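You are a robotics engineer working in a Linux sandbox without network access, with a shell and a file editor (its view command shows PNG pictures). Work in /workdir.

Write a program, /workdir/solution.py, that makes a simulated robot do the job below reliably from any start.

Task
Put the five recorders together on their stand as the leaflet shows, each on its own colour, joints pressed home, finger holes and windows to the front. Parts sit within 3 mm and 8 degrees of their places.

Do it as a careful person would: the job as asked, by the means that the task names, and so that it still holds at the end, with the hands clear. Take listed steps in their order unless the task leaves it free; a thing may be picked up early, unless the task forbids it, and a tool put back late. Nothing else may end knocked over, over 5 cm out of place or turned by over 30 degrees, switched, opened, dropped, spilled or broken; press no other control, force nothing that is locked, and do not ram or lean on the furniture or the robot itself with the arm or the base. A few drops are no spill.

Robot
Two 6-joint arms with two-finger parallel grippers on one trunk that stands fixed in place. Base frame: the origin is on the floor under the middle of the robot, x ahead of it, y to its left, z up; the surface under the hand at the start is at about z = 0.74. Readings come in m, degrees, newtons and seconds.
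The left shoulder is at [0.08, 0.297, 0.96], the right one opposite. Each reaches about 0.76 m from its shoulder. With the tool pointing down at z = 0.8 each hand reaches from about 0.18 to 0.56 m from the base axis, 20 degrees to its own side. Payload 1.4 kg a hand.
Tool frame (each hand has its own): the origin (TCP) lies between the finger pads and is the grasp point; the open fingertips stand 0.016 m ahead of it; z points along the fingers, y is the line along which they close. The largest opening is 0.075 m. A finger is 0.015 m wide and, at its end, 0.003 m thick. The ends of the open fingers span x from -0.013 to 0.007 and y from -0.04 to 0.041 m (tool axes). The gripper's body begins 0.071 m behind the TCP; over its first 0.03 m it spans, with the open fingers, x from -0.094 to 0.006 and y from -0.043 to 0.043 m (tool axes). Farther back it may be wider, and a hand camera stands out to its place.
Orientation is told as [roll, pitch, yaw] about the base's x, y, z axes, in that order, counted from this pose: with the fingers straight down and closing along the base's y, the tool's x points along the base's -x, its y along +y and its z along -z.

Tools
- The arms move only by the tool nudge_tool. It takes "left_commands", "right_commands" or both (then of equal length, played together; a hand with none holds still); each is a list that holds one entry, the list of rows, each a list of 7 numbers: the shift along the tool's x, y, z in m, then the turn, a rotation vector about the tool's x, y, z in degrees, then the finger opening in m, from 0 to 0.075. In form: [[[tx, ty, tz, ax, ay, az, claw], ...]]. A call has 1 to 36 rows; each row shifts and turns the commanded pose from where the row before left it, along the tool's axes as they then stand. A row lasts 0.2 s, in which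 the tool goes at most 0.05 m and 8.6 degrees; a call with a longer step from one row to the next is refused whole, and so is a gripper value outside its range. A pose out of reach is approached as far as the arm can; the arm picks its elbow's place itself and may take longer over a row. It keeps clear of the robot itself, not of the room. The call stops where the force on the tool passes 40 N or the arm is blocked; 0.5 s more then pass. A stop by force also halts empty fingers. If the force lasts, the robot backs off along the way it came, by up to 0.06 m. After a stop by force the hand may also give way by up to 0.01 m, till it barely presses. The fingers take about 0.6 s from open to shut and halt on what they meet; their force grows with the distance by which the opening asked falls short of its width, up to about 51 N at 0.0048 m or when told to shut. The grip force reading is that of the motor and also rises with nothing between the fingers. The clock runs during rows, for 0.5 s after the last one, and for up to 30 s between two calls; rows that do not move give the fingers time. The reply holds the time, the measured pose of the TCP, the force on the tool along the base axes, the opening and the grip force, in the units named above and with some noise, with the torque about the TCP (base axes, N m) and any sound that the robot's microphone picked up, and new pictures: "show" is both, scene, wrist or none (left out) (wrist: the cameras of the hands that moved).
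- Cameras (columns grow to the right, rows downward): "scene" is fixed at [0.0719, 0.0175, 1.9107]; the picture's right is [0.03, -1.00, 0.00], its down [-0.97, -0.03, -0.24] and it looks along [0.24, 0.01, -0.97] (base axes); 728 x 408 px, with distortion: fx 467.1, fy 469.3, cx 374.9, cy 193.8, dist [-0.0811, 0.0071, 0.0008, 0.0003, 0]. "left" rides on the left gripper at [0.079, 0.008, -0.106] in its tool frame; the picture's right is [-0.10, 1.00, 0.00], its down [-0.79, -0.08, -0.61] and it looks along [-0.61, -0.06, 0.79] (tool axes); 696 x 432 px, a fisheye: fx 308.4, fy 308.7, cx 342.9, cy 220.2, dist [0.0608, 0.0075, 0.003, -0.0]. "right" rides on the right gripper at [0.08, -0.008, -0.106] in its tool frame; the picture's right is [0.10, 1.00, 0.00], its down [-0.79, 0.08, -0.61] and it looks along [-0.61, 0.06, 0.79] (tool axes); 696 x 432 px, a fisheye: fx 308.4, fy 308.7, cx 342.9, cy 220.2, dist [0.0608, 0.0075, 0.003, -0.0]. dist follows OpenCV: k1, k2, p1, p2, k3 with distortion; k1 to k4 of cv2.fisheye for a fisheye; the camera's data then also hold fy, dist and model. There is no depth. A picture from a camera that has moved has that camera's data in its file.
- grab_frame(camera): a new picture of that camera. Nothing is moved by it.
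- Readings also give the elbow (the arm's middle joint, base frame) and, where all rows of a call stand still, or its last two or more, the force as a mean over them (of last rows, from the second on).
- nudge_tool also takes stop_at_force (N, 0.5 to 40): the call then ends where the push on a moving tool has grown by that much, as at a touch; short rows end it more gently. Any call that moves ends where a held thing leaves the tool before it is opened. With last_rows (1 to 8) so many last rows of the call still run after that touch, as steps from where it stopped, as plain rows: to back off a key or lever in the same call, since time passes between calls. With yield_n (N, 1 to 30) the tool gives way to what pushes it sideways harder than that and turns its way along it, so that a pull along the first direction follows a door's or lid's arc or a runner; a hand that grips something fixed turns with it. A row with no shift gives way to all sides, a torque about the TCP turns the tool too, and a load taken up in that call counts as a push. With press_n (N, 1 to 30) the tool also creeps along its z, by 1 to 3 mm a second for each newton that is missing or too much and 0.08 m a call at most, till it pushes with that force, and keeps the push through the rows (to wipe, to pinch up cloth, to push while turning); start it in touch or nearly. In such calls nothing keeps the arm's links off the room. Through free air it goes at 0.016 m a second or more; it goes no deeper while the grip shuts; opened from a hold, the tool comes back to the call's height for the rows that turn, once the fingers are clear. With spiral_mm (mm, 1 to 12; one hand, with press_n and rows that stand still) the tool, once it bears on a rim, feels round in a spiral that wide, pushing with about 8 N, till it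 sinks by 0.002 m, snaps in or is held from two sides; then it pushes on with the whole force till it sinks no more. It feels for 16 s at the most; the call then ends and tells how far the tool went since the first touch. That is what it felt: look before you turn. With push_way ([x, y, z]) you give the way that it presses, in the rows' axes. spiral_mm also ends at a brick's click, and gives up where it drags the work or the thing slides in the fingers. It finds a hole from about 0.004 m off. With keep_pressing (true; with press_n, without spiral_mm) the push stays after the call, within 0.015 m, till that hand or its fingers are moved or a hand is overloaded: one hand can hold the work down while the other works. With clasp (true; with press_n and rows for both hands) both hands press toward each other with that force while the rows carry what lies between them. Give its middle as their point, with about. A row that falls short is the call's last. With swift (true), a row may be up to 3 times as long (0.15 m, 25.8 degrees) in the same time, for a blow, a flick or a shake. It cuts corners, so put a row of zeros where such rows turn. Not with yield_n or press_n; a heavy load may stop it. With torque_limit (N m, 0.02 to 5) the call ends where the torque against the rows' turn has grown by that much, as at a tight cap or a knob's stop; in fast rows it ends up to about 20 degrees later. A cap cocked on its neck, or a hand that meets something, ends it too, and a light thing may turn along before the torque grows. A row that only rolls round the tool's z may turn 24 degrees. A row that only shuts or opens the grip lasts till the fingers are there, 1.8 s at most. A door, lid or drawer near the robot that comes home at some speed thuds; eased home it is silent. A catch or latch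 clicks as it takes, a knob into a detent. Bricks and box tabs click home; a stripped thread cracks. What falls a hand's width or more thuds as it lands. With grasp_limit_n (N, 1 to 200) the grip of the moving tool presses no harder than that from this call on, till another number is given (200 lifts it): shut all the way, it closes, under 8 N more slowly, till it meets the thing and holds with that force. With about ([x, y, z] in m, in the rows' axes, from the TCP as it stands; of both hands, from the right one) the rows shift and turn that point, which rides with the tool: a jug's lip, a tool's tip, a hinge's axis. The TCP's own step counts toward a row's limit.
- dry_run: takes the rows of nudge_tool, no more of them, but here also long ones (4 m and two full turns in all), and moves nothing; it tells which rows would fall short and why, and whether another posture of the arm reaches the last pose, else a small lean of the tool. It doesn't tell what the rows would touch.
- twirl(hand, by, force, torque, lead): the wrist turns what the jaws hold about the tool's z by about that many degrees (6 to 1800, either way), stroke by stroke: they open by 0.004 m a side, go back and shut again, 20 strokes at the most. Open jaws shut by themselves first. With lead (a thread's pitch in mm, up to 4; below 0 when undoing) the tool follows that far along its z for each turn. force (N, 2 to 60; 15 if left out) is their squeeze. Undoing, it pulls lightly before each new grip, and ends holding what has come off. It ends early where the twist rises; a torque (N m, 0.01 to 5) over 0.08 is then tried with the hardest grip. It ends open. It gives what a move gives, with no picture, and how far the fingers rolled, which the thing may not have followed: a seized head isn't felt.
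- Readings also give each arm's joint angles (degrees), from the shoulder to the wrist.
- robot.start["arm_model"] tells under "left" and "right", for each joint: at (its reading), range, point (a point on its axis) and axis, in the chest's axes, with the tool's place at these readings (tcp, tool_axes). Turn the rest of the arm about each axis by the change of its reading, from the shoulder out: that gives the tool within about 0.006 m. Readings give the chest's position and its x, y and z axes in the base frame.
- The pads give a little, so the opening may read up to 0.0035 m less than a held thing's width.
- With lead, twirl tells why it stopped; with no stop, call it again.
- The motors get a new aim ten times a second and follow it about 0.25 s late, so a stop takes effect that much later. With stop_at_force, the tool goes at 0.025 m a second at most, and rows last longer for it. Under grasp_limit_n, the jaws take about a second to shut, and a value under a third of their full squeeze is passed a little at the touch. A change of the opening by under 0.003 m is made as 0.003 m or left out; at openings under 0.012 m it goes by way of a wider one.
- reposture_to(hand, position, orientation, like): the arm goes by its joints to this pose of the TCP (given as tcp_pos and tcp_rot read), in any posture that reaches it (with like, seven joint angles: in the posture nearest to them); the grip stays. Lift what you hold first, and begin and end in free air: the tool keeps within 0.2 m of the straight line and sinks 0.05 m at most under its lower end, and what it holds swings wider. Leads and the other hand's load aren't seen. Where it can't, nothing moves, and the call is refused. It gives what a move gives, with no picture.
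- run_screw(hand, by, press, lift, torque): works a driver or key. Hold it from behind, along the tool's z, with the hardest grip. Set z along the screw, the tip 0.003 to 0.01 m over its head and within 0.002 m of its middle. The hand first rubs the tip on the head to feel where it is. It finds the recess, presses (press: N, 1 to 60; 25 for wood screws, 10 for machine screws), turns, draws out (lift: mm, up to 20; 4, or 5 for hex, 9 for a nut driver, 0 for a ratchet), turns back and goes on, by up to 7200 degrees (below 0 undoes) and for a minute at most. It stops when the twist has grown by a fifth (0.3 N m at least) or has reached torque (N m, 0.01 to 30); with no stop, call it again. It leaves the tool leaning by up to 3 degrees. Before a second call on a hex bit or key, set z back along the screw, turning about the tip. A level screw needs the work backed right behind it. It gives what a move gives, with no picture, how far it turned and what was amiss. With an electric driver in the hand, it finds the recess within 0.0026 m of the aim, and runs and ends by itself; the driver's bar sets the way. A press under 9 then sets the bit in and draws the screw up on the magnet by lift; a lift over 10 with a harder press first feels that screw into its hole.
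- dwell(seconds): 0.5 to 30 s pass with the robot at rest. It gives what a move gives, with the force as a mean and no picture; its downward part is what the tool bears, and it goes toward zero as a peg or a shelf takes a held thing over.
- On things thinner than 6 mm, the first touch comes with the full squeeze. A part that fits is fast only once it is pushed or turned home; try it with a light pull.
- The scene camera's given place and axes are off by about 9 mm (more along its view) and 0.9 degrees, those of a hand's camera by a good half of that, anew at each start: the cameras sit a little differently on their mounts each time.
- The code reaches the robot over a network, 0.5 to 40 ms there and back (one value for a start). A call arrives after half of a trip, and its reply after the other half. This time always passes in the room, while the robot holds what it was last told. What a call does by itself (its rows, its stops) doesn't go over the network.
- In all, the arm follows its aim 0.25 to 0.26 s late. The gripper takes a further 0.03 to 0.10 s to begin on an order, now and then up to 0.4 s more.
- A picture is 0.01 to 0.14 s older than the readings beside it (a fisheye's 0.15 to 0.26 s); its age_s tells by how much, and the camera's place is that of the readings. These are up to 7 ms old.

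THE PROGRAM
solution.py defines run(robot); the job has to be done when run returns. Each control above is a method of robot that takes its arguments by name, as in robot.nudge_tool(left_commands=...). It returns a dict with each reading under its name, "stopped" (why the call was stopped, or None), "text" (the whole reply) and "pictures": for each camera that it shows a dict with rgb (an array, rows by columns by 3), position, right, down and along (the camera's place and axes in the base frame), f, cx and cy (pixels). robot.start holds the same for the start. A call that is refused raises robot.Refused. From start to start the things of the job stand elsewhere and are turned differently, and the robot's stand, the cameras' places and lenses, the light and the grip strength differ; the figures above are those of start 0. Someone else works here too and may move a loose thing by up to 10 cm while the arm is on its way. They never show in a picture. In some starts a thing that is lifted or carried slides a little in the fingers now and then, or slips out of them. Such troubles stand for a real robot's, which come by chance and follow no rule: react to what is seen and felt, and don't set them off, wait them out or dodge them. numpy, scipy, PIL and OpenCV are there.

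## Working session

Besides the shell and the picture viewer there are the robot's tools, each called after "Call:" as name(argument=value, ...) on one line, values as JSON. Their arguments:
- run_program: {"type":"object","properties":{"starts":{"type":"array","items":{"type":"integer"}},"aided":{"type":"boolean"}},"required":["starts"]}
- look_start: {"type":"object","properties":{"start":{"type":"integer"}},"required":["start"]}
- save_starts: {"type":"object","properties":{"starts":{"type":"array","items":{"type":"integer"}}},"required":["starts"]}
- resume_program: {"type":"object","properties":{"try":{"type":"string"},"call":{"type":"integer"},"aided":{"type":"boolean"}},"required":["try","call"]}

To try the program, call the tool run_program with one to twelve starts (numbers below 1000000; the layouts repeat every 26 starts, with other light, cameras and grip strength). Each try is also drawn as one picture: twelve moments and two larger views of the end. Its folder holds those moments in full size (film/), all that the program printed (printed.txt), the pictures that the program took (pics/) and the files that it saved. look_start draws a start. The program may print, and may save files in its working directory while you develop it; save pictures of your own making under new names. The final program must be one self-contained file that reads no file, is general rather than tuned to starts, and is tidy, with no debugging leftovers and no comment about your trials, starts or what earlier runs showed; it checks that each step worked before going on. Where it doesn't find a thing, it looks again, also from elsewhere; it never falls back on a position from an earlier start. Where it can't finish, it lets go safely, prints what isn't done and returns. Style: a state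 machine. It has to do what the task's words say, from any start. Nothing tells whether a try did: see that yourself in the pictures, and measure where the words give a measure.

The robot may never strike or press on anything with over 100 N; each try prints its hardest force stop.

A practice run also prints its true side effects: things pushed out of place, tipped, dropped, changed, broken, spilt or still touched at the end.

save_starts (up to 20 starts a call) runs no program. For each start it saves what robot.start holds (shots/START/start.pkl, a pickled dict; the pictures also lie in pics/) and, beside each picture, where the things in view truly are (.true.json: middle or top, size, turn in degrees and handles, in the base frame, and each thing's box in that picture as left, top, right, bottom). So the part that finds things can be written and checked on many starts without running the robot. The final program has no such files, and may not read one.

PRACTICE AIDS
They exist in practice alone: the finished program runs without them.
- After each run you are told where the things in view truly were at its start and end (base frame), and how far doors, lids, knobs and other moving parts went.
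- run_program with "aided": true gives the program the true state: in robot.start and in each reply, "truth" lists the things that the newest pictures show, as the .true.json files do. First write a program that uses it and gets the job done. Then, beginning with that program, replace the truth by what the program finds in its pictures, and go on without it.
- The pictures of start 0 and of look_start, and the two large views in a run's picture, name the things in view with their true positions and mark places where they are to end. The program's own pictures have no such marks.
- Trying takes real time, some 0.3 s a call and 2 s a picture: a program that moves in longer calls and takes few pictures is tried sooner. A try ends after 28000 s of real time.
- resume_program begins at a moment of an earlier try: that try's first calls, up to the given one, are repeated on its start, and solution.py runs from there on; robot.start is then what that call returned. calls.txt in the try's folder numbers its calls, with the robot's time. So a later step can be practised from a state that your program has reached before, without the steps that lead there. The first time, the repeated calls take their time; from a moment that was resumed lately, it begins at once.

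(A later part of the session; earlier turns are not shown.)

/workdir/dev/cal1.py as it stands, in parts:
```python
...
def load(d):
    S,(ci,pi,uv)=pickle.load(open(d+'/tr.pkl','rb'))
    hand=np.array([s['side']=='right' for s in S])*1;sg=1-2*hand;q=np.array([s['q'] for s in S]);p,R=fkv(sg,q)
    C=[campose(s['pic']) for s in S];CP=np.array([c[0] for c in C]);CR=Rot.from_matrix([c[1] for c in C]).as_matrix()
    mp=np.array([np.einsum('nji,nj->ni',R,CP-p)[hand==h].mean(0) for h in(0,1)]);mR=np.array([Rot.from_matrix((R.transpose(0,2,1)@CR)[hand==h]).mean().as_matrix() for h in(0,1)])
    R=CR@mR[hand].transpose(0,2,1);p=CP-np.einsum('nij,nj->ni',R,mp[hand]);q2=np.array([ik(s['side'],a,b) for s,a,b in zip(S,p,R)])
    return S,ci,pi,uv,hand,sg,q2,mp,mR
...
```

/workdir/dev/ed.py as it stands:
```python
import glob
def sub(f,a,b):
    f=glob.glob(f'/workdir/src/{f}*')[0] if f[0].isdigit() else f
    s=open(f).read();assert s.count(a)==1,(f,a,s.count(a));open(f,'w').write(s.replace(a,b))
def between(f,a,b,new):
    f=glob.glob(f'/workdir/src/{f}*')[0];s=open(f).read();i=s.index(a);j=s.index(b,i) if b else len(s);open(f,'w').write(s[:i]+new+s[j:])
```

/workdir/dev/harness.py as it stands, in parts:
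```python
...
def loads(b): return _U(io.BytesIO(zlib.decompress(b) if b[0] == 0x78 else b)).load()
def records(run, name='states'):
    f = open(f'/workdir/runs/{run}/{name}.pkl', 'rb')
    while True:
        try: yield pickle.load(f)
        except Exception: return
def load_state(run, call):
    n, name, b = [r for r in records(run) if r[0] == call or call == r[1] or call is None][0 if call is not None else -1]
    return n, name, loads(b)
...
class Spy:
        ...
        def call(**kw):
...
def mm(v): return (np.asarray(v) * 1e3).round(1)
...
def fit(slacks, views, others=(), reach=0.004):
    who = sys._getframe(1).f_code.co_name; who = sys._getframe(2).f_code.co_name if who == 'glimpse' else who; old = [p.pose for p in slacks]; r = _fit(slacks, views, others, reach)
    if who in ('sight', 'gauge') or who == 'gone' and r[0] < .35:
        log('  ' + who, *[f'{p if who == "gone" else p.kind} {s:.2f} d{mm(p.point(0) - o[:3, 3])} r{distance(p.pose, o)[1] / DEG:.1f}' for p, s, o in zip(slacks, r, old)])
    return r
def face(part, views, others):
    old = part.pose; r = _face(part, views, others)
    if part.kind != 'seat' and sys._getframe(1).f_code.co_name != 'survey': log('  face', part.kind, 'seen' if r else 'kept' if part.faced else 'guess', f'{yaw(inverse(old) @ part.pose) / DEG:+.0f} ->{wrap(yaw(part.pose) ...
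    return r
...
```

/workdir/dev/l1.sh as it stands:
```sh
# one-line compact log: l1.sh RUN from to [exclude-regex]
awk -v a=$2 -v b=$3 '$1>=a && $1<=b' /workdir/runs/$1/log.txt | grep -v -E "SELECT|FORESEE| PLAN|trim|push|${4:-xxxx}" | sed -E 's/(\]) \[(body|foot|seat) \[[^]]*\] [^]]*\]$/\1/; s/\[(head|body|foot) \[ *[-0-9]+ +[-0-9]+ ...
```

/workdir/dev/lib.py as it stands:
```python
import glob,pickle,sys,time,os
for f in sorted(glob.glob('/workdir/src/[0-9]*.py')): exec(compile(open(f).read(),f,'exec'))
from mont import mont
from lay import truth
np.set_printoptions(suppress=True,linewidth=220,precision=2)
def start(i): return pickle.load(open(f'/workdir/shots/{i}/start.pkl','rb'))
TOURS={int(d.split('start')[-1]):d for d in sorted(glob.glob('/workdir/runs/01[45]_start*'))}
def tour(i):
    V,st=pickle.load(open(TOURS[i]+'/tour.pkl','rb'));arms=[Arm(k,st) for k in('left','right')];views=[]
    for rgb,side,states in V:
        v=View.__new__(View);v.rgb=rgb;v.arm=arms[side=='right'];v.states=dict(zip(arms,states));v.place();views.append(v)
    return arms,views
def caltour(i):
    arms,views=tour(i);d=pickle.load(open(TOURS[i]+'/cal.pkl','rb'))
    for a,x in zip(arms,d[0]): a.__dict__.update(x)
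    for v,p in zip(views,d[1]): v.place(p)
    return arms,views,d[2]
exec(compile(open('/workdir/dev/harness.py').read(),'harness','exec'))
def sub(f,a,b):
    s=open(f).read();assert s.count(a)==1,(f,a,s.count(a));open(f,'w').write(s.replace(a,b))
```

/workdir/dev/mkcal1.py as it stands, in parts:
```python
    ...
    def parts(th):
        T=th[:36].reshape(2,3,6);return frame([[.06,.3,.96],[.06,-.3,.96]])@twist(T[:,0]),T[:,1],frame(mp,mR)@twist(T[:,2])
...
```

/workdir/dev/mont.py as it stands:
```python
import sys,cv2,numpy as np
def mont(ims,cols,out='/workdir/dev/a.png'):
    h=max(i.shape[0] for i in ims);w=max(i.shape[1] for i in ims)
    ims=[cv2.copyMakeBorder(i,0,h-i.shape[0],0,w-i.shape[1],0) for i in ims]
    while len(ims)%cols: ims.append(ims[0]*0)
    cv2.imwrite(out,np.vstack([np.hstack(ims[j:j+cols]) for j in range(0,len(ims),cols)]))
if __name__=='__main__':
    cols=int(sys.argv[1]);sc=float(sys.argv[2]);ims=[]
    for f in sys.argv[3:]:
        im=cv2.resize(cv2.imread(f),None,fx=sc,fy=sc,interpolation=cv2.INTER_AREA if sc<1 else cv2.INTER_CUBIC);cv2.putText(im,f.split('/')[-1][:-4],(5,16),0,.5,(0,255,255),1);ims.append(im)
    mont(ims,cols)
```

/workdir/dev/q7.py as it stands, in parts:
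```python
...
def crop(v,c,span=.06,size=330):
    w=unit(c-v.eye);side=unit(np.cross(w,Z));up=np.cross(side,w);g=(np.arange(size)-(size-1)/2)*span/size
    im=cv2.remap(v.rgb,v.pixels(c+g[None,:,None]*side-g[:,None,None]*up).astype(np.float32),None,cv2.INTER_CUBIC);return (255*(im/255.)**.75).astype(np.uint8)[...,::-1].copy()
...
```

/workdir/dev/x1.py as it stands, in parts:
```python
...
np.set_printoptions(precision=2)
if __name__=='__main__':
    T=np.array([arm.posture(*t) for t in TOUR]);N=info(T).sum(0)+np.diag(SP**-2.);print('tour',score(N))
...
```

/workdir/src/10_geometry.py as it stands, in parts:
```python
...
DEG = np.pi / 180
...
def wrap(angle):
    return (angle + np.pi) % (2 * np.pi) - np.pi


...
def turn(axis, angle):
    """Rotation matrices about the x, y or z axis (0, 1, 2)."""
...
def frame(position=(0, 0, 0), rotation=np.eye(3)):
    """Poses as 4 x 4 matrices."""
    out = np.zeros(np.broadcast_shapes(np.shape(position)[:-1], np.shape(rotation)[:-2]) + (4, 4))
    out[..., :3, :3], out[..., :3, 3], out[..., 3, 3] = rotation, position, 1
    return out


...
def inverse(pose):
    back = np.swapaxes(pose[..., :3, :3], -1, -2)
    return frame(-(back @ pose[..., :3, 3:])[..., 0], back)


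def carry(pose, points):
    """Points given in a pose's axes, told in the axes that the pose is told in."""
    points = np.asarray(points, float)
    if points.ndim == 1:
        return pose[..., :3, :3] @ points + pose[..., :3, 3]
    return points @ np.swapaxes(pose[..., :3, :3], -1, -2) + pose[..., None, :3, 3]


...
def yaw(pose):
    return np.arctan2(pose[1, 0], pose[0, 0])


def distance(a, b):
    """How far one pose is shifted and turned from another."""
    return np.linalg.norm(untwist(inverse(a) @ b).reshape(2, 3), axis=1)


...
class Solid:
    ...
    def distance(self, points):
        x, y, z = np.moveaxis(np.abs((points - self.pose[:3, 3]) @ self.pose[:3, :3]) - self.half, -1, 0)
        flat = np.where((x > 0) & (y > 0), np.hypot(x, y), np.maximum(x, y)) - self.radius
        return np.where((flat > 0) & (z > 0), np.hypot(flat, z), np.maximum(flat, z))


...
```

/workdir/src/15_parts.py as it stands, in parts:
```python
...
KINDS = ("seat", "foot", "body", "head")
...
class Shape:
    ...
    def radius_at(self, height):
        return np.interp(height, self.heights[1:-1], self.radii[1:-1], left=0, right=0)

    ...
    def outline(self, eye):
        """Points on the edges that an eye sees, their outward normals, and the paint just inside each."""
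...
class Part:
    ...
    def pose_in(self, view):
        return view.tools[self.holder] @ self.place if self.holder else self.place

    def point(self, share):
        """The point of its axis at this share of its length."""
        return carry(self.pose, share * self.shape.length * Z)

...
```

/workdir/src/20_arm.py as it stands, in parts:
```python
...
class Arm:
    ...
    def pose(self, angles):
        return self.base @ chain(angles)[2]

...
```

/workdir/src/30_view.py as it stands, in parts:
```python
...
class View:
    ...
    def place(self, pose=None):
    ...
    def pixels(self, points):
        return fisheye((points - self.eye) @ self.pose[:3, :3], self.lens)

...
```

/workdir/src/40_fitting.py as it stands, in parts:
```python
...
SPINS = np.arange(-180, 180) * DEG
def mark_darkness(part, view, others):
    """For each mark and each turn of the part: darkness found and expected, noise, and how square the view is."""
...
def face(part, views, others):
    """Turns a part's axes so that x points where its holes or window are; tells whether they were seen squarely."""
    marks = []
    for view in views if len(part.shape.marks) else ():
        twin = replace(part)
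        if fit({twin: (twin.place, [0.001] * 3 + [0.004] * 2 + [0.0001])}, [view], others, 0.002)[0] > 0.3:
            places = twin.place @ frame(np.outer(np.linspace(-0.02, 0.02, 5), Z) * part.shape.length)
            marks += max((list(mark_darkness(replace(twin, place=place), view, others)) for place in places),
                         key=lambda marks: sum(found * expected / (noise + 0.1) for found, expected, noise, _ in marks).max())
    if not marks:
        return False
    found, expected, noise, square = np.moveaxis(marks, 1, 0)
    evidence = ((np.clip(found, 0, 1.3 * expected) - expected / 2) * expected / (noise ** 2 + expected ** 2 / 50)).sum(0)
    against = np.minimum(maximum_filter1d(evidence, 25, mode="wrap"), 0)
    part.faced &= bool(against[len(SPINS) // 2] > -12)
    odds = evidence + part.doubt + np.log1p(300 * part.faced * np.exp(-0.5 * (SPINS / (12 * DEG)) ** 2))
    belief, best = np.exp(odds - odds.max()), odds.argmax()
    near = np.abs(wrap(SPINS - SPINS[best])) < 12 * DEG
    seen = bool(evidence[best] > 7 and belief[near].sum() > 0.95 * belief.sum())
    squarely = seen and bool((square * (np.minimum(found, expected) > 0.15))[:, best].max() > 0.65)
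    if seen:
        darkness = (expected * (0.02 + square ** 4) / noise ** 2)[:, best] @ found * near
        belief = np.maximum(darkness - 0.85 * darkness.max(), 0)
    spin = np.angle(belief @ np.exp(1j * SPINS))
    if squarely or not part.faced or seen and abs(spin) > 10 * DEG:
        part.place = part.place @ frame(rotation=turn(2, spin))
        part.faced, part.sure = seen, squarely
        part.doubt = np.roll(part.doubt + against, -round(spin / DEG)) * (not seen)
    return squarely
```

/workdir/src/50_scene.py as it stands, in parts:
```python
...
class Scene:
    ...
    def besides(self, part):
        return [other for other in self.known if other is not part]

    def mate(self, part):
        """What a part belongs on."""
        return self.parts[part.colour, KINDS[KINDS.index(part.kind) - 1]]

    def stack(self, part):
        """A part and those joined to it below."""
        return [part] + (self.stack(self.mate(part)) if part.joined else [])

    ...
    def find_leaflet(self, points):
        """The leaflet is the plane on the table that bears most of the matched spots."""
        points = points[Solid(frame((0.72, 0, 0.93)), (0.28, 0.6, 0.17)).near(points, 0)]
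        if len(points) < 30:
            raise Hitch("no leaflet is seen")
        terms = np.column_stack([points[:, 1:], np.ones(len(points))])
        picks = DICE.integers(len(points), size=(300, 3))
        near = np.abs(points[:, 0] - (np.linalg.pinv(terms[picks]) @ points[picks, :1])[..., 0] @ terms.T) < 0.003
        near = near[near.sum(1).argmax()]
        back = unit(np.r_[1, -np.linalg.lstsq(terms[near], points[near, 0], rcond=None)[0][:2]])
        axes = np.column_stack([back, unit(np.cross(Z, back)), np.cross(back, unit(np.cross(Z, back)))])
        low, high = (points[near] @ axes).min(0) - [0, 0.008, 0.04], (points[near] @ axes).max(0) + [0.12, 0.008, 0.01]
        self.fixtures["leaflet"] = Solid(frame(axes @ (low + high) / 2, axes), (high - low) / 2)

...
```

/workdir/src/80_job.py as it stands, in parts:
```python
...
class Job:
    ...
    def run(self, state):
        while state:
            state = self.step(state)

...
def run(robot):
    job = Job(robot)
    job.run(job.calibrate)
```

View /workdir/dev/a.png

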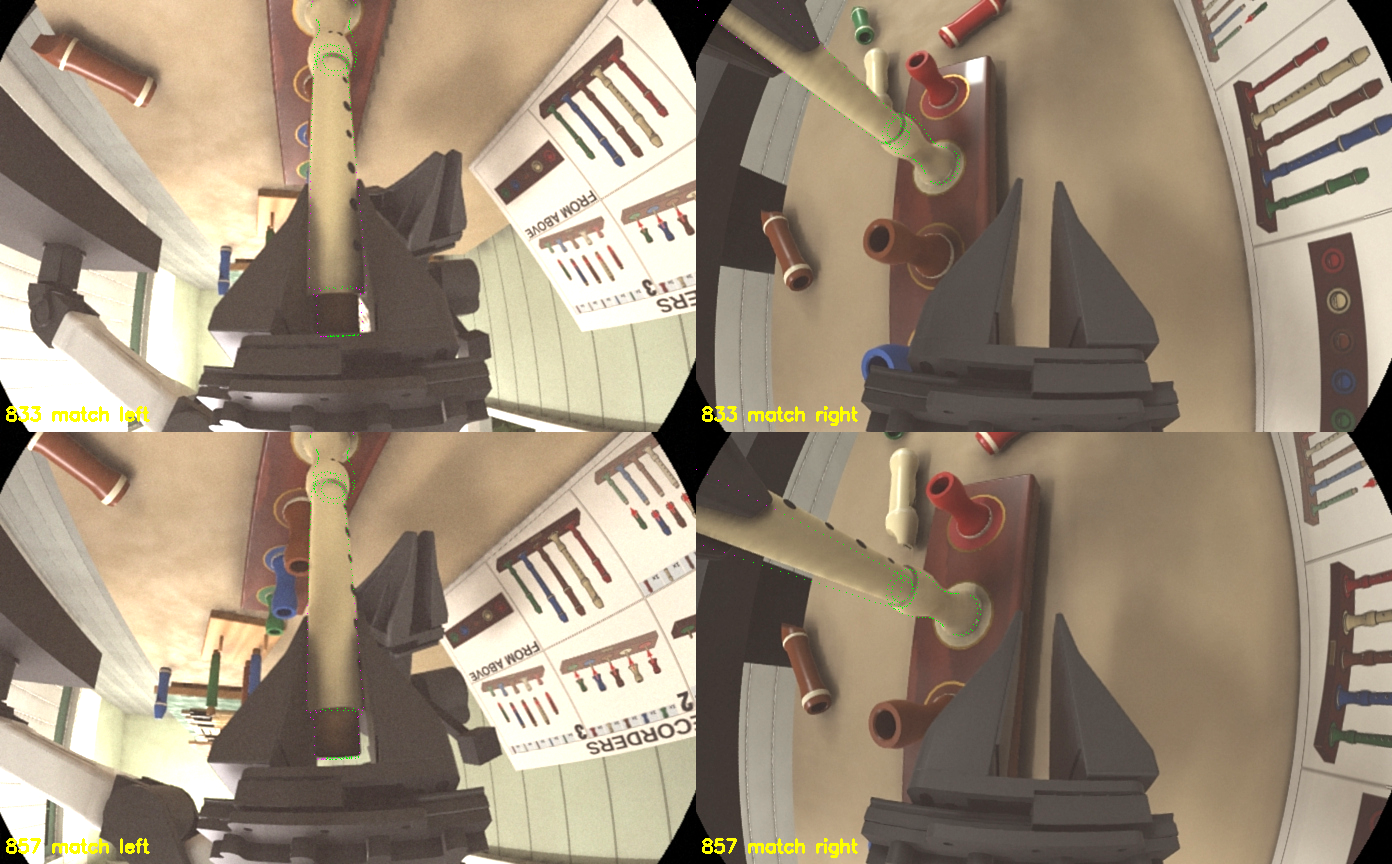

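```bash
cd /workdir/dev && sh l1.sh 031_start7 283 335 'gauge|trim|push' | cut -c1-1800; cat > crop.py <<'EOF'
# crop.py RUN 'colour kind' call... -> a.png crops round a part, with its marks
from lib import *
def crops(run,key,want,size=230):
  ims=[]
  for n,st,b,T in records(run,'looks'):
    if n in want:
        job,vs=loads(b);p=job.scene.parts[key]
        for v in vs:
            P=p.pose_in(v);c=carry(P,p.shape.length*.55*Z);px=v.pixels(c);s=size/(p.shape.length*1.3/np.linalg.norm(c-v.eye)*310)
            M=np.array([[s,0,size/2-s*px[0]],[0,s,size/2-s*px[1]]]);im=cv2.warpAffine(np.clip(v.rgb*1.25,0,255).astype(np.uint8),M,(size,size),flags=cv2.INTER_CUBIC)
            pts=carry(P,p.shape.outline(carry(inverse(P),v.eye))[0])
            for x in v.pixels(pts): cv2.circle(im,(M@[*x,1]).round().astype(int).tolist(),0,(255,0,255),-1)
            cv2.putText(im,f'{run[-2:]} {n} {v.arm.side[0]} {np.linalg.norm(c-v.eye):.2f}',(3,size-5),0,.45,(255,255,0),1);ims.append(im)
  return ims
def save(ims,cols=6):
    cols=min(cols,len(ims));ims=ims+[ims[0]*0]*(-len(ims)%cols);cv2.imwrite('a.png',np.vstack([np.hstack(ims[i:i+cols]) for i in range(0,len(ims),cols)])[...,::-1])
if __name__=='__main__': save(crops(sys.argv[1],tuple(sys.argv[2].split()),list(map(int,sys.argv[3:]))))
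EOF
cat > y5.py <<'EOF'
from crop import *
save(crops('031_start7',('cream','foot'),[98,287])+crops('033_start3',('green','foot'),[419])+crops('033_start23',('green','foot'),[347])+crops('033_start23',('brown','foot'),[283])+crops('033_start4',('blue','foot'),[371])+crops('033_start8',('green','foot'),[406])+crops('033_start21',('brown','foot'),[281])+crops('033_start6',('cream','foot'),[325]))
EOF
python y5.py
```

```text
283 MATCH [y1 t0];285 face body seen +2 ->1.2 [y1 t0]; face foot seen -6 ->-6.4 [y-3 t0];287 face body seen +0 ->-6.4 [y-7 t1]; face foot seen +25 ->18.3 [y-4 t0];289 face body seen +9 ->27.4 [y18 t0]; face foot seen -1 ->16.8 [y-3 t0];291 face body seen -9 ->7.6 [y8 t1]; face foot seen +3 ->20.1 [y-3 t0];293 RELEASE [y20 t0];295 CHECK [y21 t0];296 sight body 0.58 d[-2.1 -0 3.3] r0.1; face body seen +1 ->21.3 [y21 t0]; plan L30/0.66! c0.0 0.2s; APPROACH [y21 t0];299 sight body 0.57 d[0.9 -0.3 0.5] r0.2; face body kept +0 ->21.3 [y21 t0]; GRASP [y21 t0];304 width 20.7; TWIST [y20 t1];305 MATCH [y18 t0];307 face body seen -0 ->19.4 [y18 t0]; face foot seen -26 ->-5.7 [y-3 t0];309 face body seen -5 ->-10.6 [y-7 t1]; face foot seen -2 ->-8.1 [y-5 t0]; PRESS [y-7 t1];315 reply [('heard', 'snap')];316 RELEASE [y-5 t1];318 CHECK [y-5 t0];319 sight body 0.37 d[3.1 -0.5 0.9] r0.1; sight body 0.57 d[4.1 -2.4 4.3] r0.7; face body kept -0 ->-8.9 [y-5 t0]; face foot kept +0 ->-8.1 [y-5 t0]; INSPECT [y-5 t0];322 sight body 0.52 d[1.8 -1.6 -3.1] r0.9; face body seen +4 ->-4.8 [y-5 t0]; face foot kept +0 ->-8.2 [y-5 t0]; plan R40/0.66! c0.1 0.2s; APPROACH [y21 t0];325 sight body 0.61 d[-0.4 1.4 -0.7] r0.1; face body seen +0 ->21.5 [y21 t0]; GRASP [y21 t0];329 width 20.7; LIFT [y21 t0];331 face body seen +0 ->21.7 [y21 t1]; TRANSPORT [y21 t1];332 ALIGN [y-2 t2];334 face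 body seen +0 ->-0.5 [y-2 t2]; face foot kept +0 ->-1.0 [y0 t0];
```

View /workdir/dev/a.png

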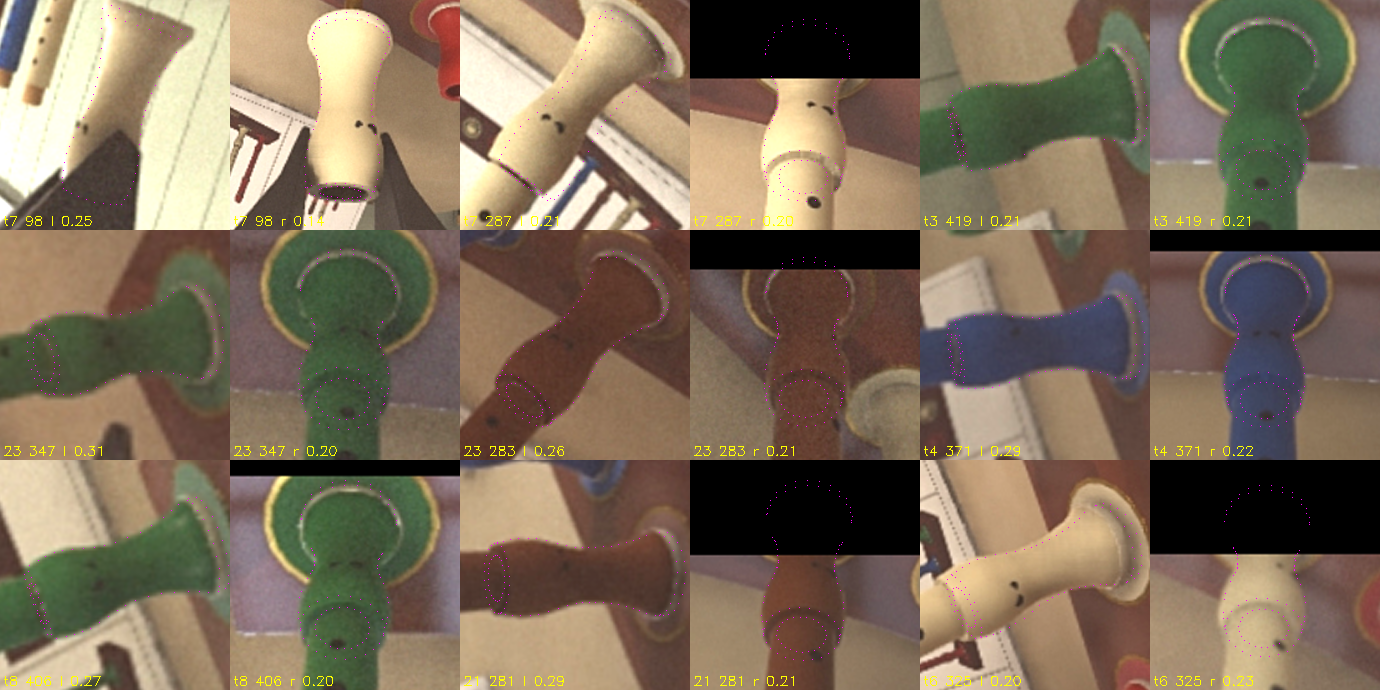

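```bash
cd /workdir/dev && cat > y6.py <<'EOF'
# collect foot views with truth -> feet.pkl
from lib import *
out=[]
for d in sorted(glob.glob('/workdir/runs/03[13]_start*')):
    run=os.path.basename(d)
    if run in('031_start16','031_start24'): continue
    for n,st,b,T in records(run,'looks'):
        if st not in('match','inspect','align'): continue
        job,vs=loads(b);p=job.part
        if p.kind=='head' and st!='inspect' or p.kind=='body' and st=='align': continue
        f=job.scene.parts[p.colour,'foot'];t=T.get(str(f))
        if not t or t['n']<n or p.kind=='head' and not p.joined: continue
        out.append((run,n,st,b,(t['yaw']+270)%360-180))
pickle.dump(out,open('feet.pkl','wb'));print(len(out),Counter(o[2] for o in out))
EOF
python y6.py; cat > y7.py <<'EOF'
from lib import *
def evid(part,views,others):
    marks=[];sup=[]
    for view in views:
        twin=replace(part);s=fit({twin:(twin.place,[0.001]*3+[0.004]*2+[0.0001])},[view],others,0.002)[0];sup.append(round(s,2))
        if s>.3:
            places=twin.place@frame(np.outer(np.linspace(-0.02,0.02,5),Z)*part.shape.length)
            marks+=max((list(mark_darkness(replace(twin,place=place),view,others)) for place in places),key=lambda marks:sum(found*expected/(noise+0.1) for found,expected,noise,_ in marks).max())
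    if not marks: return np.zeros(360),sup,None
    found,expected,noise,square=np.moveaxis(marks,1,0)
    return ((np.clip(found,0,1.3*expected)-expected/2)*expected/(noise**2+expected**2/50)).sum(0),sup,(found,expected,noise)
if __name__=='__main__':
  R=[]
  for run,n,st,b,ty in pickle.load(open('feet.pkl','rb')):
    if st!='match': continue
    job,vs=loads(b);f=job.scene.parts[job.part.colour,'foot'];e,sup,m=evid(f,vs,job.scene.besides(f));i=int(round(ty-wrap(yaw(f.pose)-np.pi)/DEG))+180
    mx=maximum_filter1d(e,25,mode='wrap');R.append((mx[180],run[2:].replace('_start','/'),n,f.colour[:2],sup,min(np.linalg.norm(v.eye-f.point(.7)) for v in vs if v.arm is not job.part.holder),e.argmax()-i,None if m is None else (m[0][:,168:193].max(1).round(2),m[1][:,180].round(2),m[2][:,180].round(2))))
  R.sort(key=lambda r:r[0]);print(np.array([r[0] for r in R]).round())
  for r in R[:12]+[r for r in R if abs(r[6])>12]: print('%.1f'%r[0],*r[1:5],'%.2f'%r[5],*r[6:7],*(r[7] or []))
EOF
python y7.py
```

```text
464 Counter({'inspect': 186, 'align': 175, 'match': 103})
[-6. -1.  0.  1.  3.  3.  3.  5.  6.  6.  6.  6.  7.  7.  7.  7.  8.  9.  9.  9.  9. 10. 10. 10. 10. 10. 10. 10. 11. 11. 11. 11. 11. 11. 11. 11. 11. 11. 12. 12. 12. 13. 13. 13. 13. 13. 13. 14. 14. 14. 14. 15. 15. 16. 16. 16. 16. 17. 17. 17. 17. 17.
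 18. 19. 19. 20. 20. 20. 21. 22. 22. 23. 23. 24. 26. 28. 29. 29. 29. 29. 29. 30. 31. 31. 31. 31. 32. 33. 34. 34. 35. 35. 37. 38. 39. 40. 42. 45. 51. 58. 59. 59. 61.]
-6.1 3/3 419 gr [np.float64(0.56), np.float64(0.43)] 0.21 -1 [-0.  -0.1  0.1  0. ] [0.5 0.4 0.1 0.1] [0.2 0.1 0.2 0.1]
-0.6 1/7 307 cr [np.float64(0.35), np.float64(0.43)] 0.24 -3 [ 0.  -0.   0.5 -0. ] [0.  0.  0.5 0.5] [0.1 0.1 0.1 0.1]
0.0 3/6 325 cr [np.float64(0.28), np.float64(0.38)] 0.20 -178 [-0.  0.] [0. 0.] [0.1 0.1]
0.6 1/12 386 gr [np.float64(0.43), np.float64(0.43)] 0.33 0 [0.2 0.1 0.5 0.4] [0.2 0.  0.  0. ] [0.2 0.1 0.2 0.1]
2.9 3/23 347 gr [np.float64(0.42), np.float64(0.46)] 0.31 0 [0.5 0.2 0.5 0.3] [0.3 0.2 0.  0. ] [0.2 0.1 0.2 0.2]
2.9 1/21 519 gr [np.float64(0.45), np.float64(0.43)] 0.28 -4 [0.4 0.3 0.3 0.3] [0.3 0.2 0.  0. ] [0.2 0.1 0.2 0.1]
3.2 1/22 386 gr [np.float64(0.43), np.float64(0.42)] 0.28 -2 [0.4 0.3 0.4 0.3] [0.3 0.2 0.  0.1] [0.2 0.1 0.2 0.2]
4.8 3/21 281 br [np.float64(0.48), np.float64(0.45)] 0.29 -2 [0.5 0.3 0.3 0.1] [0.4 0.2 0.  0. ] [0.2 0.1 0.2 0.1]
6.0 3/23 283 br [np.float64(0.5), np.float64(0.44)] 0.26 0 [0.4 0.4 0.  0.2] [0.4 0.3 0.  0. ] [0.2 0.1 0.1 0.2]
6.0 3/8 406 gr [np.float64(0.54), np.float64(0.46)] 0.26 -1 [0.5 0.3 0.5 0.4] [0.4 0.4 0.  0. ] [0.2 0.1 0.2 0.1]
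6.1 3/23 318 bl [np.float64(0.42), np.float64(0.46)] 0.29 3 [0.4 0.3 0.2 0.1] [0.4 0.3 0.  0. ] [0.1 0.1 0.2 0.1]
6.2 3/4 371 bl [np.float64(0.5), np.float64(0.43)] 0.29 0 [0.4 0.3 0.3 0.3] [0.4 0.3 0.  0.1] [0.1 0.1 0.2 0.1]
0.0 3/6 325 cr [np.float64(0.28), np.float64(0.38)] 0.20 -178 [-0.  0.] [0. 0.] [0.1 0.1]
18.6 1/7 287 cr [np.float64(0.33), np.float64(0.37)] 0.21 24 [0.3 0.8 0.7 0.6] [0.5 0.5 0.  0.2] [0.1 0.1 0.1 0.1]
33.7 1/7 289 cr [np.float64(0.33), np.float64(0.42)] 0.21 17 [ 0.7  0.7  0.5 -0. ] [0.5 0.5 0.  0.3] [0.1 0.1 0.1 0.1]
35.2 1/7 291 cr [np.float64(0.3), np.float64(0.34)] 0.21 25 [ 0.8  0.6  0.6 -0. ] [0.5 0.5 0.1 0.3] [0.1 0.1 0.1 0.1]
```

```bash
cd /workdir/dev && cat > y8.py <<'EOF'
from crop import *
def one(p,v,label,size=230):
    P=p.pose_in(v);c=carry(P,p.shape.length*.55*Z);px=v.pixels(c);s=size/(p.shape.length*1.3/np.linalg.norm(c-v.eye)*310)
    M=np.array([[s,0,size/2-s*px[0]],[0,s,size/2-s*px[1]]]);im=cv2.warpAffine(v.rgb,M,(size,size),flags=cv2.INTER_CUBIC)
    for x in v.pixels(carry(P,p.shape.outline(carry(inverse(P),v.eye))[0])): cv2.circle(im,(M@[*x,1]).round().astype(int).tolist(),1,(255,0,255),-1)
    for h,a,_,_ in p.shape.marks: cv2.circle(im,(M@[*v.pixels(carry(P,p.shape.radius_at(h)*turn(2,a)[:,0]+h*Z)),1]).round().astype(int).tolist(),2,(0,255,0),-1)
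    cv2.putText(im,label,(3,size-5),0,.45,(255,255,0),1);return im
if __name__=='__main__':
  ims=[]
  for run,n,st,b,ty in pickle.load(open('feet.pkl','rb')):
    if (run[-2:],n) in (('t7',287),('t7',289),('t7',307),('t6',325),('t7',98)):
        job,vs=loads(b);f=job.scene.parts[job.part.colour,'foot']
        for v in vs[:1+(n==98)]:
            tw=replace(f);ims.append(one(tw,v,f'{n} before'));s=fit({tw:(tw.place,[0.001]*3+[0.004]*2+[0.0001])},[v],job.scene.besides(f),0.002)[0];ims.append(one(tw,v,f'{s:.2f} {mm(tw.point(.7)-f.point(.7))}'))
  save(ims)
EOF
python y8.py
```

```text
(no output)
```

View /workdir/dev/a.png

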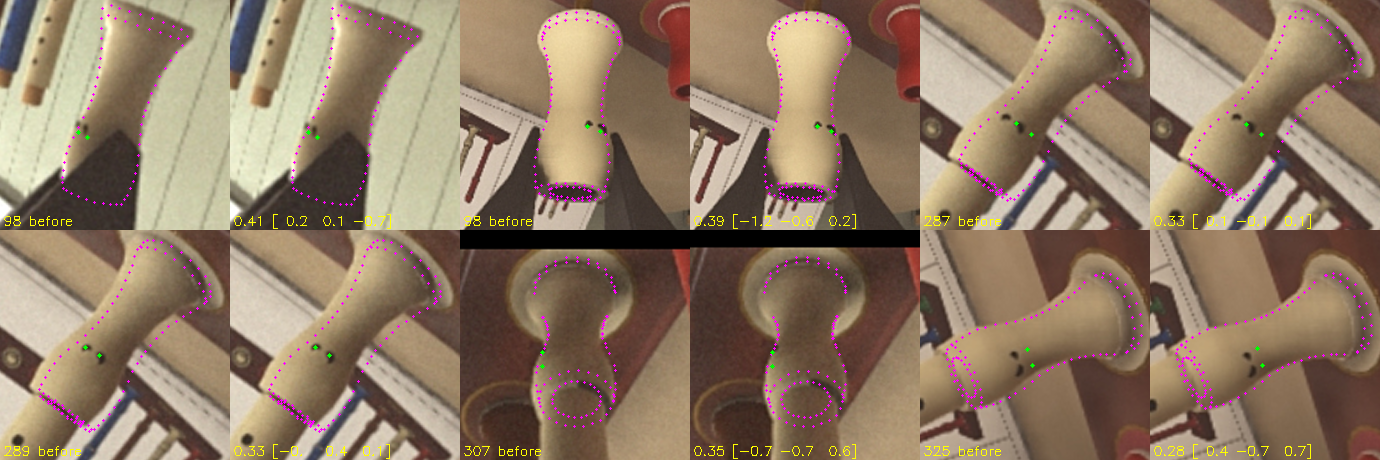

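```bash
cd /workdir/dev && cat > y9.py <<'EOF'
# face() on logged views, variants of the twin fit -> y9_K.pkl
from lib import *
cv2.setNumThreads(1)
def marks_of(twin,view,others):
    places=twin.place@frame(np.outer(np.linspace(-0.02,0.02,5),Z)*twin.shape.length)
    return np.float32(max((list(mark_darkness(replace(twin,place=place),view,others)) for place in places),key=lambda marks:sum(found*expected/(noise+0.1) for found,expected,noise,_ in marks).max()))
K=int(sys.argv[1]);R=[]
for d in sorted(glob.glob('/workdir/runs/03[13]_start*'))[K::2]:
    run=os.path.basename(d)
    if run in('031_start16','031_start24'): continue
    for n,st,b,T in records(run,'looks'):
        if st not in('match','inspect','check') and not (st=='align' and n%3==2): continue
        job,vs=loads(b);p=job.part
        for f in job.scene.stack(p)+([job.scene.mate(p)] if st=='match' else []):
            t=T.get(str(f))
            if not t or t['n']<n or not f.upright or f.kind=='head' and f.holder: continue
            ty=(t['yaw']+270)%360-180;V=[];others=job.scene.besides(f)
            for v in vs:
                W=[]
                for shift in(.001,.004):
                    tw=replace(f);s=fit({tw:(tw.place,[shift]*3+[0.004]*2+[0.0001])},[v],others,2*shift)[0];W.append((s,distance(tw.place,f.place)[0],marks_of(tw,v,others)))
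                V.append(W)
            R.append((run[2:].replace('_start','/'),n,st,f.colour,f.kind,wrap(ty*DEG-yaw(f.pose)+np.pi)/DEG,V))
pickle.dump(R,open(f'y9_{K}.pkl','wb'))
EOF
time (python y9.py 0 & python y9.py 1; wait); cat > y10.py <<'EOF'
from lib import *
R=sum([pickle.load(open(f'y9_{k}.pkl','rb')) for k in(0,1)],[])
def judge(marks):
    if not marks: return None
    found,expected,noise,square=np.moveaxis(np.concatenate(marks),1,0)
    evidence=((np.clip(found,0,1.3*expected)-expected/2)*expected/(noise**2+expected**2/50)).sum(0)
    odds=evidence+np.log1p(300*np.exp(-0.5*(SPINS/(12*DEG))**2));belief,best=np.exp(odds-odds.max()),odds.argmax();near=np.abs(wrap(SPINS-SPINS[best]))<12*DEG
    if not(evidence[best]>7 and belief[near].sum()>.95*belief.sum() and (square*(np.minimum(found,expected)>.15))[:,best].max()>.65): return None
    darkness=(expected*(0.02+square**4)/noise**2)[:,best]@found*near;belief=np.maximum(darkness-.85*darkness.max(),0);return np.angle(belief@np.exp(1j*SPINS))/DEG
for name,stop,margin,least in(('old',0,0,.3),('a',.42,.07,.3),('b',.49,.03,.3),('c',9,.0,.3),('wide',9,-9,.3),('d',.49,.03,.36),('wide',9,-9,.36)):
    out=[];bad=[]
    for kind in KINDS[1:]:
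        E=[];N=0
        for run,n,st,c,k,ty,V in R:
            if k!=kind: continue
            ch=[W[int(W[0][0]<=stop and W[1][0]>W[0][0]+margin)] for W in V];s=judge([w[2] for w in ch if w[0]>least]);N+=1
            if s is not None:
                E.append(abs((s-ty+180)%360-180))
                if E[-1]>6: bad.append(f'{run}:{n}{c[:2]}{k[0]}{E[-1]:.0f}')
        out.append(f'{kind} {len(E)}/{N} {np.percentile(E,[50,90,99]).round(1)}')
    print(name,*out,*bad)
EOF
python y10.py
```

```text
old foot 278/611 [ 1.2  3.  20.3] body 380/427 [1.  2.5 8.6] head 222/339 [1.4 3.  5.9] 1/7:191grf69 1/7:287crf22 1/7:289crf20 1/7:291crf22 3/16:576crb25 1/18:417reb8 1/7:289crb9 1/7:296crb179 1/7:496reb7 1/7:572crb176 3/6:710blh6 1/7:508reh12 3/24:500brh16
a foot 284/611 [1.1 2.8 4.4] body 388/427 [0.9 2.4 5.6] head 235/339 [1.3 2.8 4.5] 1/18:417reb10 1/7:496reb7 1/7:572crb176 3/6:710blh6
b foot 286/611 [1.  2.7 4.2] body 389/427 [0.9 2.4 5.6] head 235/339 [1.3 2.8 4.5] 1/18:417reb10 1/7:496reb7 1/7:572crb176 3/6:710blh6
c foot 286/611 [0.9 2.4 4.3] body 391/427 [0.8 2.3 5.6] head 236/339 [1.3 2.7 4.1] 1/18:417reb10 1/7:496reb7 1/7:572crb176
wide foot 284/611 [0.9 2.1 4. ] body 387/427 [ 0.7  2.2 32.8] head 234/339 [1.1 2.4 4. ] 1/7:98crf25 3/3:529crb180 1/18:417reb10 1/22:513crb179 1/7:496reb7 1/7:572crb175 3/8:693crb179
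d foot 286/611 [1.  2.7 4.2] body 382/427 [0.9 2.4 5.6] head 235/339 [1.3 2.8 4.5] 1/18:417reb10 1/7:496reb7 1/7:572crb176 3/6:710blh6
wide foot 284/611 [0.9 2.1 4. ] body 378/427 [0.7 2.1 8. ] head 234/339 [1.1 2.4 4. ] 1/7:98crf25 3/3:529crb180 1/18:417reb10 1/7:496reb7 1/7:572crb175 3/8:693crb179
real	0m28.065s
user	0m47.972s
sys	0m0.405s
```

```bash
cd /workdir/dev && cat u2.py; python u2.py 033 2>&1 | cut -c1-260 | tail -20; grep -n "cream head" ../runs/033_start23/log.txt | cut -c1-80 | head
```

```text
from vis import *
def kabsch(A,B):
    a,b=A.mean(0),B.mean(0);R=Rotation.align_vectors(B-b,A-a)[0].as_matrix();s=((B-b)*((A-a)@R.T)).sum()/((A-a)**2).sum()
    return s,np.linalg.norm(s*(A-a)@R.T+b-B,axis=1),R
def judge(job,i):
    T=truth(i%26);ps=[p for p in job.scene.pieces if p.place is not None];tp=[true_part(T[f'{p.colour} recorder {p.kind}']) for p in ps]
    s,e,R=kabsch(np.array([t.point(.5) for t in tp]),np.array([p.point(.5) for p in ps]))
    spin=[f"{np.degrees(np.arccos(np.clip(p.pose[:3,0]@R@t.pose[:3,0],-1,1))):.0f}{'' if p.faced else '?'}" for p,t in zip(ps,tp) if p.kind=='head']
    return f"scale {s:.4f} res {np.median(e)*1e3:.1f}/{e.max()*1e3:.1f} missing {[str(p) for p in job.missing]} headspin {' '.join(spin)}"
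if __name__=='__main__':
  for d in sorted(glob.glob(f'/workdir/runs/{sys.argv[1]}_start*')):
    i=int(d.split('start')[1]);job=load_state(os.path.basename(d),'select')[2]
    print(i,judge(job,i),'pts',len(job.points),'mount',*[mm(a.mount[:3,3]-[.0795,.008*a.sign,-.106]).round() for a in job.rig.arms],'base',mm(job.rig.arms[0].base[:3,3]-job.rig.arms[1].base[:3,3]).round())
16 scale 1.0019 res 0.8/1.4 missing [] headspin 4 2 2 3 2 pts 1008 mount [-1.  4. -3.] [-3.  2.  4.] base [  1. 602.  -4.]
21 scale 1.0002 res 0.5/1.3 missing [] headspin 1 4 2 1 2 pts 907 mount [-3. -1.  3.] [-2.  0. -7.] base [ -1. 598.  -1.]
23 scale 0.9998 res 0.6/1.1 missing [] headspin 1 2 0 3 1 pts 1025 mount [-0. -3. -2.] [ 0. -5.  4.] base [  0. 602.  -0.]
24 scale 1.0025 res 0.4/0.9 missing [] headspin 3 7 2 0 2 pts 1101 mount [ 5. -1.  0.] [ 3.  1. -9.] base [  2. 603.  -6.]
3 scale 0.9997 res 0.4/0.8 missing [] headspin 1 38 1 2 4 pts 914 mount [ 4.  1. -1.] [ 7. -4. -7.] base [  1. 604.  -1.]
4 scale 1.0005 res 0.6/1.0 missing [] headspin 1 3 2 0 3 pts 1015 mount [-2.  1.  2.] [ 6. -5. -5.] base [ -3. 600.   2.]
6 scale 1.0011 res 0.6/1.2 missing [] headspin 2 4 1 2 2 pts 1008 mount [ 2. -0. -0.] [ 2. -1. -3.] base [ -7. 596.   4.]
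8 scale 1.0012 res 0.5/0.9 missing ['cream foot'] headspin 2 3 0 2 3 pts 886 mount [ 2. -1. -7.] [-2.  2.  5.] base [  2. 602.   2.]
6:44 FORESEE cream head [head [611 307 755] y-2 t89] [body [ 455 -200  835] y-25
8:44 SELECT cream head [head [611 307 755] y-2 t89] [body [ 455 -200  835] y-25 
194:179 FORESEE cream head [head [611 307 755] y-2 t89] [body [ 455 -200  835] y
196:179 SELECT cream head [head [611 307 755] y-2 t89] [body [ 455 -200  835] y-
513:421 PLAN cream head [head [611 307 755] y-2 t89] [body [400 174 896] y1 t0]
515:421 SELECT cream head [head [611 307 755] y-2 t89] [body [400 174 896] y1 t0
676:539 PLAN cream head [head [611 307 755] y-2 t89] [body [400 174 896] y1 t0]
678:539 SELECT cream head [head [611 307 755] y-2 t89] [body [400 174 896] y1 t0
679:539 PLAN cream head [head [611 307 755] y-2 t89] [body [400 174 896] y1 t0]
681:539 SELECT cream head [head [611 307 755] y-2 t89] [body [400 174 896] y1 t0
```

```bash
cd /workdir/dev && cat > y11.py <<'EOF'
from lib import *
ims=[]
for d in sorted(glob.glob(f'/workdir/runs/{sys.argv[1]}_start*')):
    job=load_state(os.path.basename(d),'select')[2];L=job.scene.fixtures['leaflet']
    print(d[-7:],mm(carry(L.pose,-L.half*X)).round(),mm(2*L.half).round(),L.pose[:3,0].round(2).tolist())
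    im=np.full((300,345,3),255,np.uint8);f=lambda p:(int(172-p[1]*200),int(280-p[0]*200))
    for p in job.points: cv2.circle(im,f(p),1,(0,0,0) if .76<p[2]<1.1 else (200,200,200),-1)
    cs=carry(L.pose,np.array(list(itertools.product((-1,1),repeat=3)))*L.half);cv2.polylines(im,[cv2.convexHull(np.array([f(c) for c in cs]))],True,(0,0,255));cv2.putText(im,d[-7:],(3,295),0,.5,(255,0,0));ims.append(im)
ims+=[ims[0]*0]*(-len(ims)%4);cv2.imwrite('a.png',np.vstack([np.hstack(ims[i:i+4]) for i in range(0,len(ims),4)]))
EOF
python y11.py 033
```

```text
start16 [732. -46. 875.] [125. 428. 338.] [0.87, -0.02, -0.5]
start21 [716. 148. 871.] [125. 449. 328.] [0.86, -0.06, -0.5]
start23 [671.  87. 873.] [126. 582. 335.] [0.86, 0.06, -0.5]
start24 [715. 106. 873.] [125. 428. 335.] [0.85, -0.14, -0.5]
_start3 [733.  65. 871.] [126. 427. 330.] [0.86, 0.11, -0.5]
_start4 [ 688. -138.  873.] [125. 428. 336.] [0.87, -0.05, -0.5]
_start6 [755.  28. 882.] [126. 427. 356.] [0.87, 0.02, -0.5]
_start8 [772. -84. 873.] [126. 436. 336.] [0.86, 0.08, -0.5]
```

View /workdir/dev/a.png

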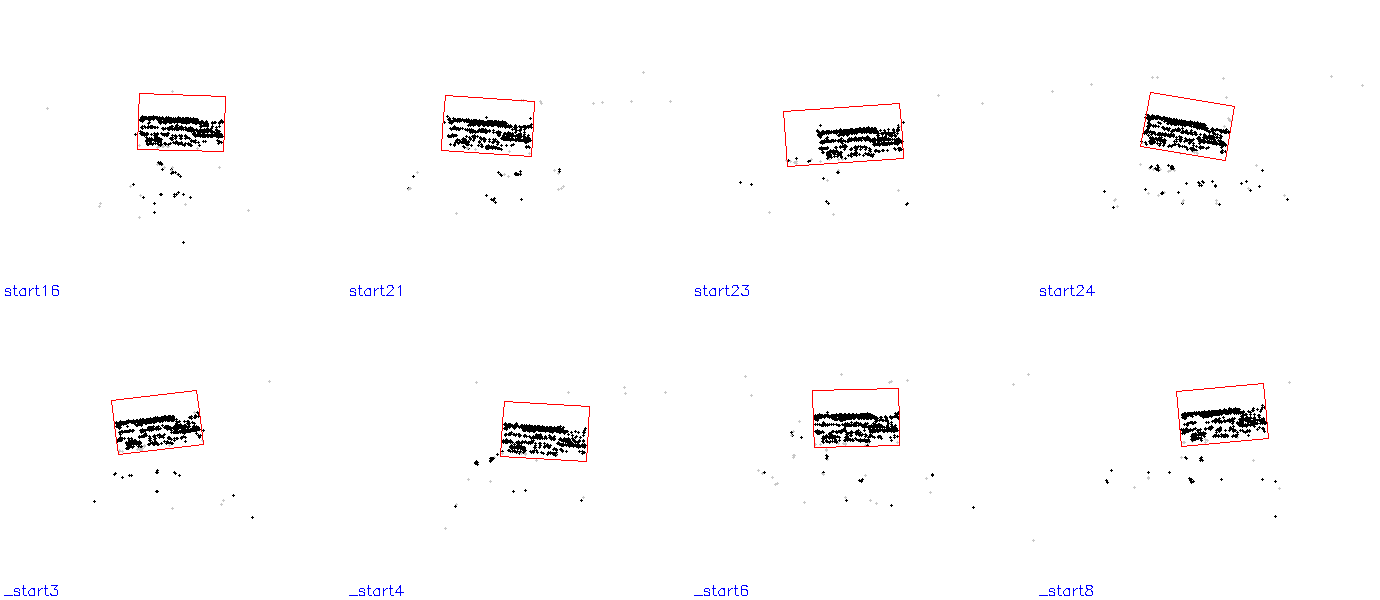

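```bash
cd /workdir/dev && cat > y12.py <<'EOF'
from lib import *
for d in sorted(glob.glob(f'/workdir/runs/033_start*')):
    job=load_state(os.path.basename(d),'select')[2];L=job.scene.fixtures['leaflet'];P=job.points[job.points[:,2]>.76]
    q=carry(inverse(L.pose),P)+L.half*X;m=(np.abs(q[:,0]-.003)<.004)&(np.abs(q[:,1])<.5)&(np.abs(q[:,2])<.3)
    print(d[-7:],mm(np.percentile(q[m,1],[0,1,3,97,99,100])).round(),mm(np.percentile(q[m,2],[0,1,3,97,99,100])).round(),mm(np.percentile(P[m,2],[3,97,100])).round())
EOF
python y12.py
```

```text
start16 [-206. -198. -189.  194.  202.  206.] [-129. -121. -112.  149.  151.  159.] [ 776. 1004. 1010.]
start21 [-216. -209. -201.  182.  193.  216.] [-124. -116. -106.  152.  152.  154.] [ 778. 1001. 1003.]
start23 [-283. -274. -263.  114.  124.  283.] [-128. -113. -104.  151.  152.  158.] [ 782. 1002. 1008.]
start24 [-206. -197. -190.  195.  202.  210.] [-128. -118. -104.  151.  152.  158.] [ 782. 1002. 1009.]
_start3 [-206. -198. -189.  194.  204.  211.] [-125. -117. -107.  152.  153.  155.] [ 777. 1002. 1003.]
_start4 [-206. -195. -184.  193.  201.  206.] [-128. -119. -110.  150.  151.  158.] [ 777. 1003. 1009.]
_start6 [-213. -199. -190.  193.  198.  205.] [-138. -131. -123.  140.  141.  168.] [ 775. 1002. 1028.]
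_start8 [-210. -201. -186.  190.  200.  210.] [-128. -117. -112.  150.  151.  158.] [ 776. 1003. 1008.]
```

```bash
cd /workdir/dev && cat > e5.py <<'EOF'
from ed import *
sub('50','''        low, high = (points[near] @ axes).min(0) - [0, 0.008, 0.04], (points[near] @ axes).max(0) + [0.12, 0.008, 0.01]
''','''        low, high = np.percentile(points[near] @ axes, [3, 97], axis=0) + [[-0.001, -0.025, -0.057], [0.12, 0.022, 0.017]]
''')
between('40','''        twin = replace(part)
        if fit({twin''','''            places = twin''','''        twins = {replace(part): shift for shift in (0.001, 0.004)}
        support = {twin: fit({twin: (twin.place, [shift] * 3 + [0.004, 0.004, 0.0001])}, [view], others, 2 * shift)[0]
                   for twin, shift in twins.items()}
        twin = max(support, key=support.get)
        if support[twin] > 0.3:
''')
sub('40','''    odds = evidence + part.doubt + np.log1p(300 * part.faced * np.exp(-0.5 * (SPINS / (12 * DEG)) ** 2))
''','''    expectation = np.log1p(300 * part.faced * np.exp(-0.5 * (SPINS / (12 * DEG)) ** 2))
    odds = evidence + part.doubt + expectation
''')
sub('40','''    seen = bool(evidence[best] > 7 and''','''    enough = 7 - 0.8 * expectation[best] * (part.kind == "foot")
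    seen = bool(evidence[best] > enough and''')
EOF
python e5.py; cat > y13.py <<'EOF'
from lib import *
R=sum([pickle.load(open(f'y9_{k}.pkl','rb')) for k in(0,1)],[])
def judge(marks,k,shift=0):
    if not marks: return None,0
    found,expected,noise,square=np.roll(np.moveaxis(np.concatenate(marks),1,0),shift,-1)
    evidence=((np.clip(found,0,1.3*expected)-expected/2)*expected/(noise**2+expected**2/50)).sum(0);ag=maximum_filter1d(evidence,25,mode='wrap')[180]
    pr=np.log1p(300*np.exp(-0.5*(SPINS/(12*DEG))**2));odds=evidence+pr;belief,best=np.exp(odds-odds.max()),odds.argmax();near=np.abs(wrap(SPINS-SPINS[best]))<12*DEG
    if not(evidence[best]>7-k*pr[best] and belief[near].sum()>.95*belief.sum() and (square*(np.minimum(found,expected)>.15))[:,best].max()>.65): return None,ag
    darkness=(expected*(0.02+square**4)/noise**2)[:,best]@found*near;belief=np.maximum(darkness-.85*darkness.max(),0);return np.angle(belief@np.exp(1j*SPINS))/DEG,ag
for kind in KINDS[1:]:
    new=[];A=[];n_=Counter()
    for run,n,st,c,k,ty,V in R:
        if k!=kind: continue
        M=[w[2] for w in [max(W,key=lambda w:w[0]) for W in V] if w[0]>.3];(a,ag),(b,_)=judge(M,0),judge(M,.8)
        n_[st,b is not None]+=1
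        if abs(ty)<8: A.append(ag)
        if a is None and b is not None: new.append(f'{st[0]}{b-ty:.0f}')
    print(kind,*new,'| against',np.sort(A)[:8].round(),dict(n_))
EOF
python y13.py
```

```text
foot c-1 c2 c1 m1 c-3 c0 c1 a-0 c-3 i-1 i-4 c-1 c-0 m-0 m3 i-0 i-1 c-1 i-0 c-3 i-3 c-2 i-4 i-7 i-4 i-2 c-0 i1 c2 c-1 i1 i-2 i2 i0 c1 m1 i-1 i-0 a2 c0 c-1 c-2 c-1 i-1 m-1 i-2 i-3 i1 c-1 i-4 c-3 m0 i-2 i-2 m0 | against [0. 0. 0. 0. 0. 0. 0. 0.] {('check', True): 54, ('inspect', True): 164, ('align', False): 21, ('check', False): 223, ('inspect', False): 22, ('align', True): 24, ('match', True): 99, ('match', False): 4}
body c1 | against [0. 0. 0. 0. 0. 0. 0. 0.] {('align', True): 51, ('match', True): 103, ('check', False): 34, ('inspect', True): 103, ('check', True): 135, ('align', False): 1}
head c-1 c1 | against [0. 0. 0. 0. 0. 0. 0. 0.] {('check', False): 94, ('inspect', True): 163, ('check', True): 75, ('inspect', False): 7}
```

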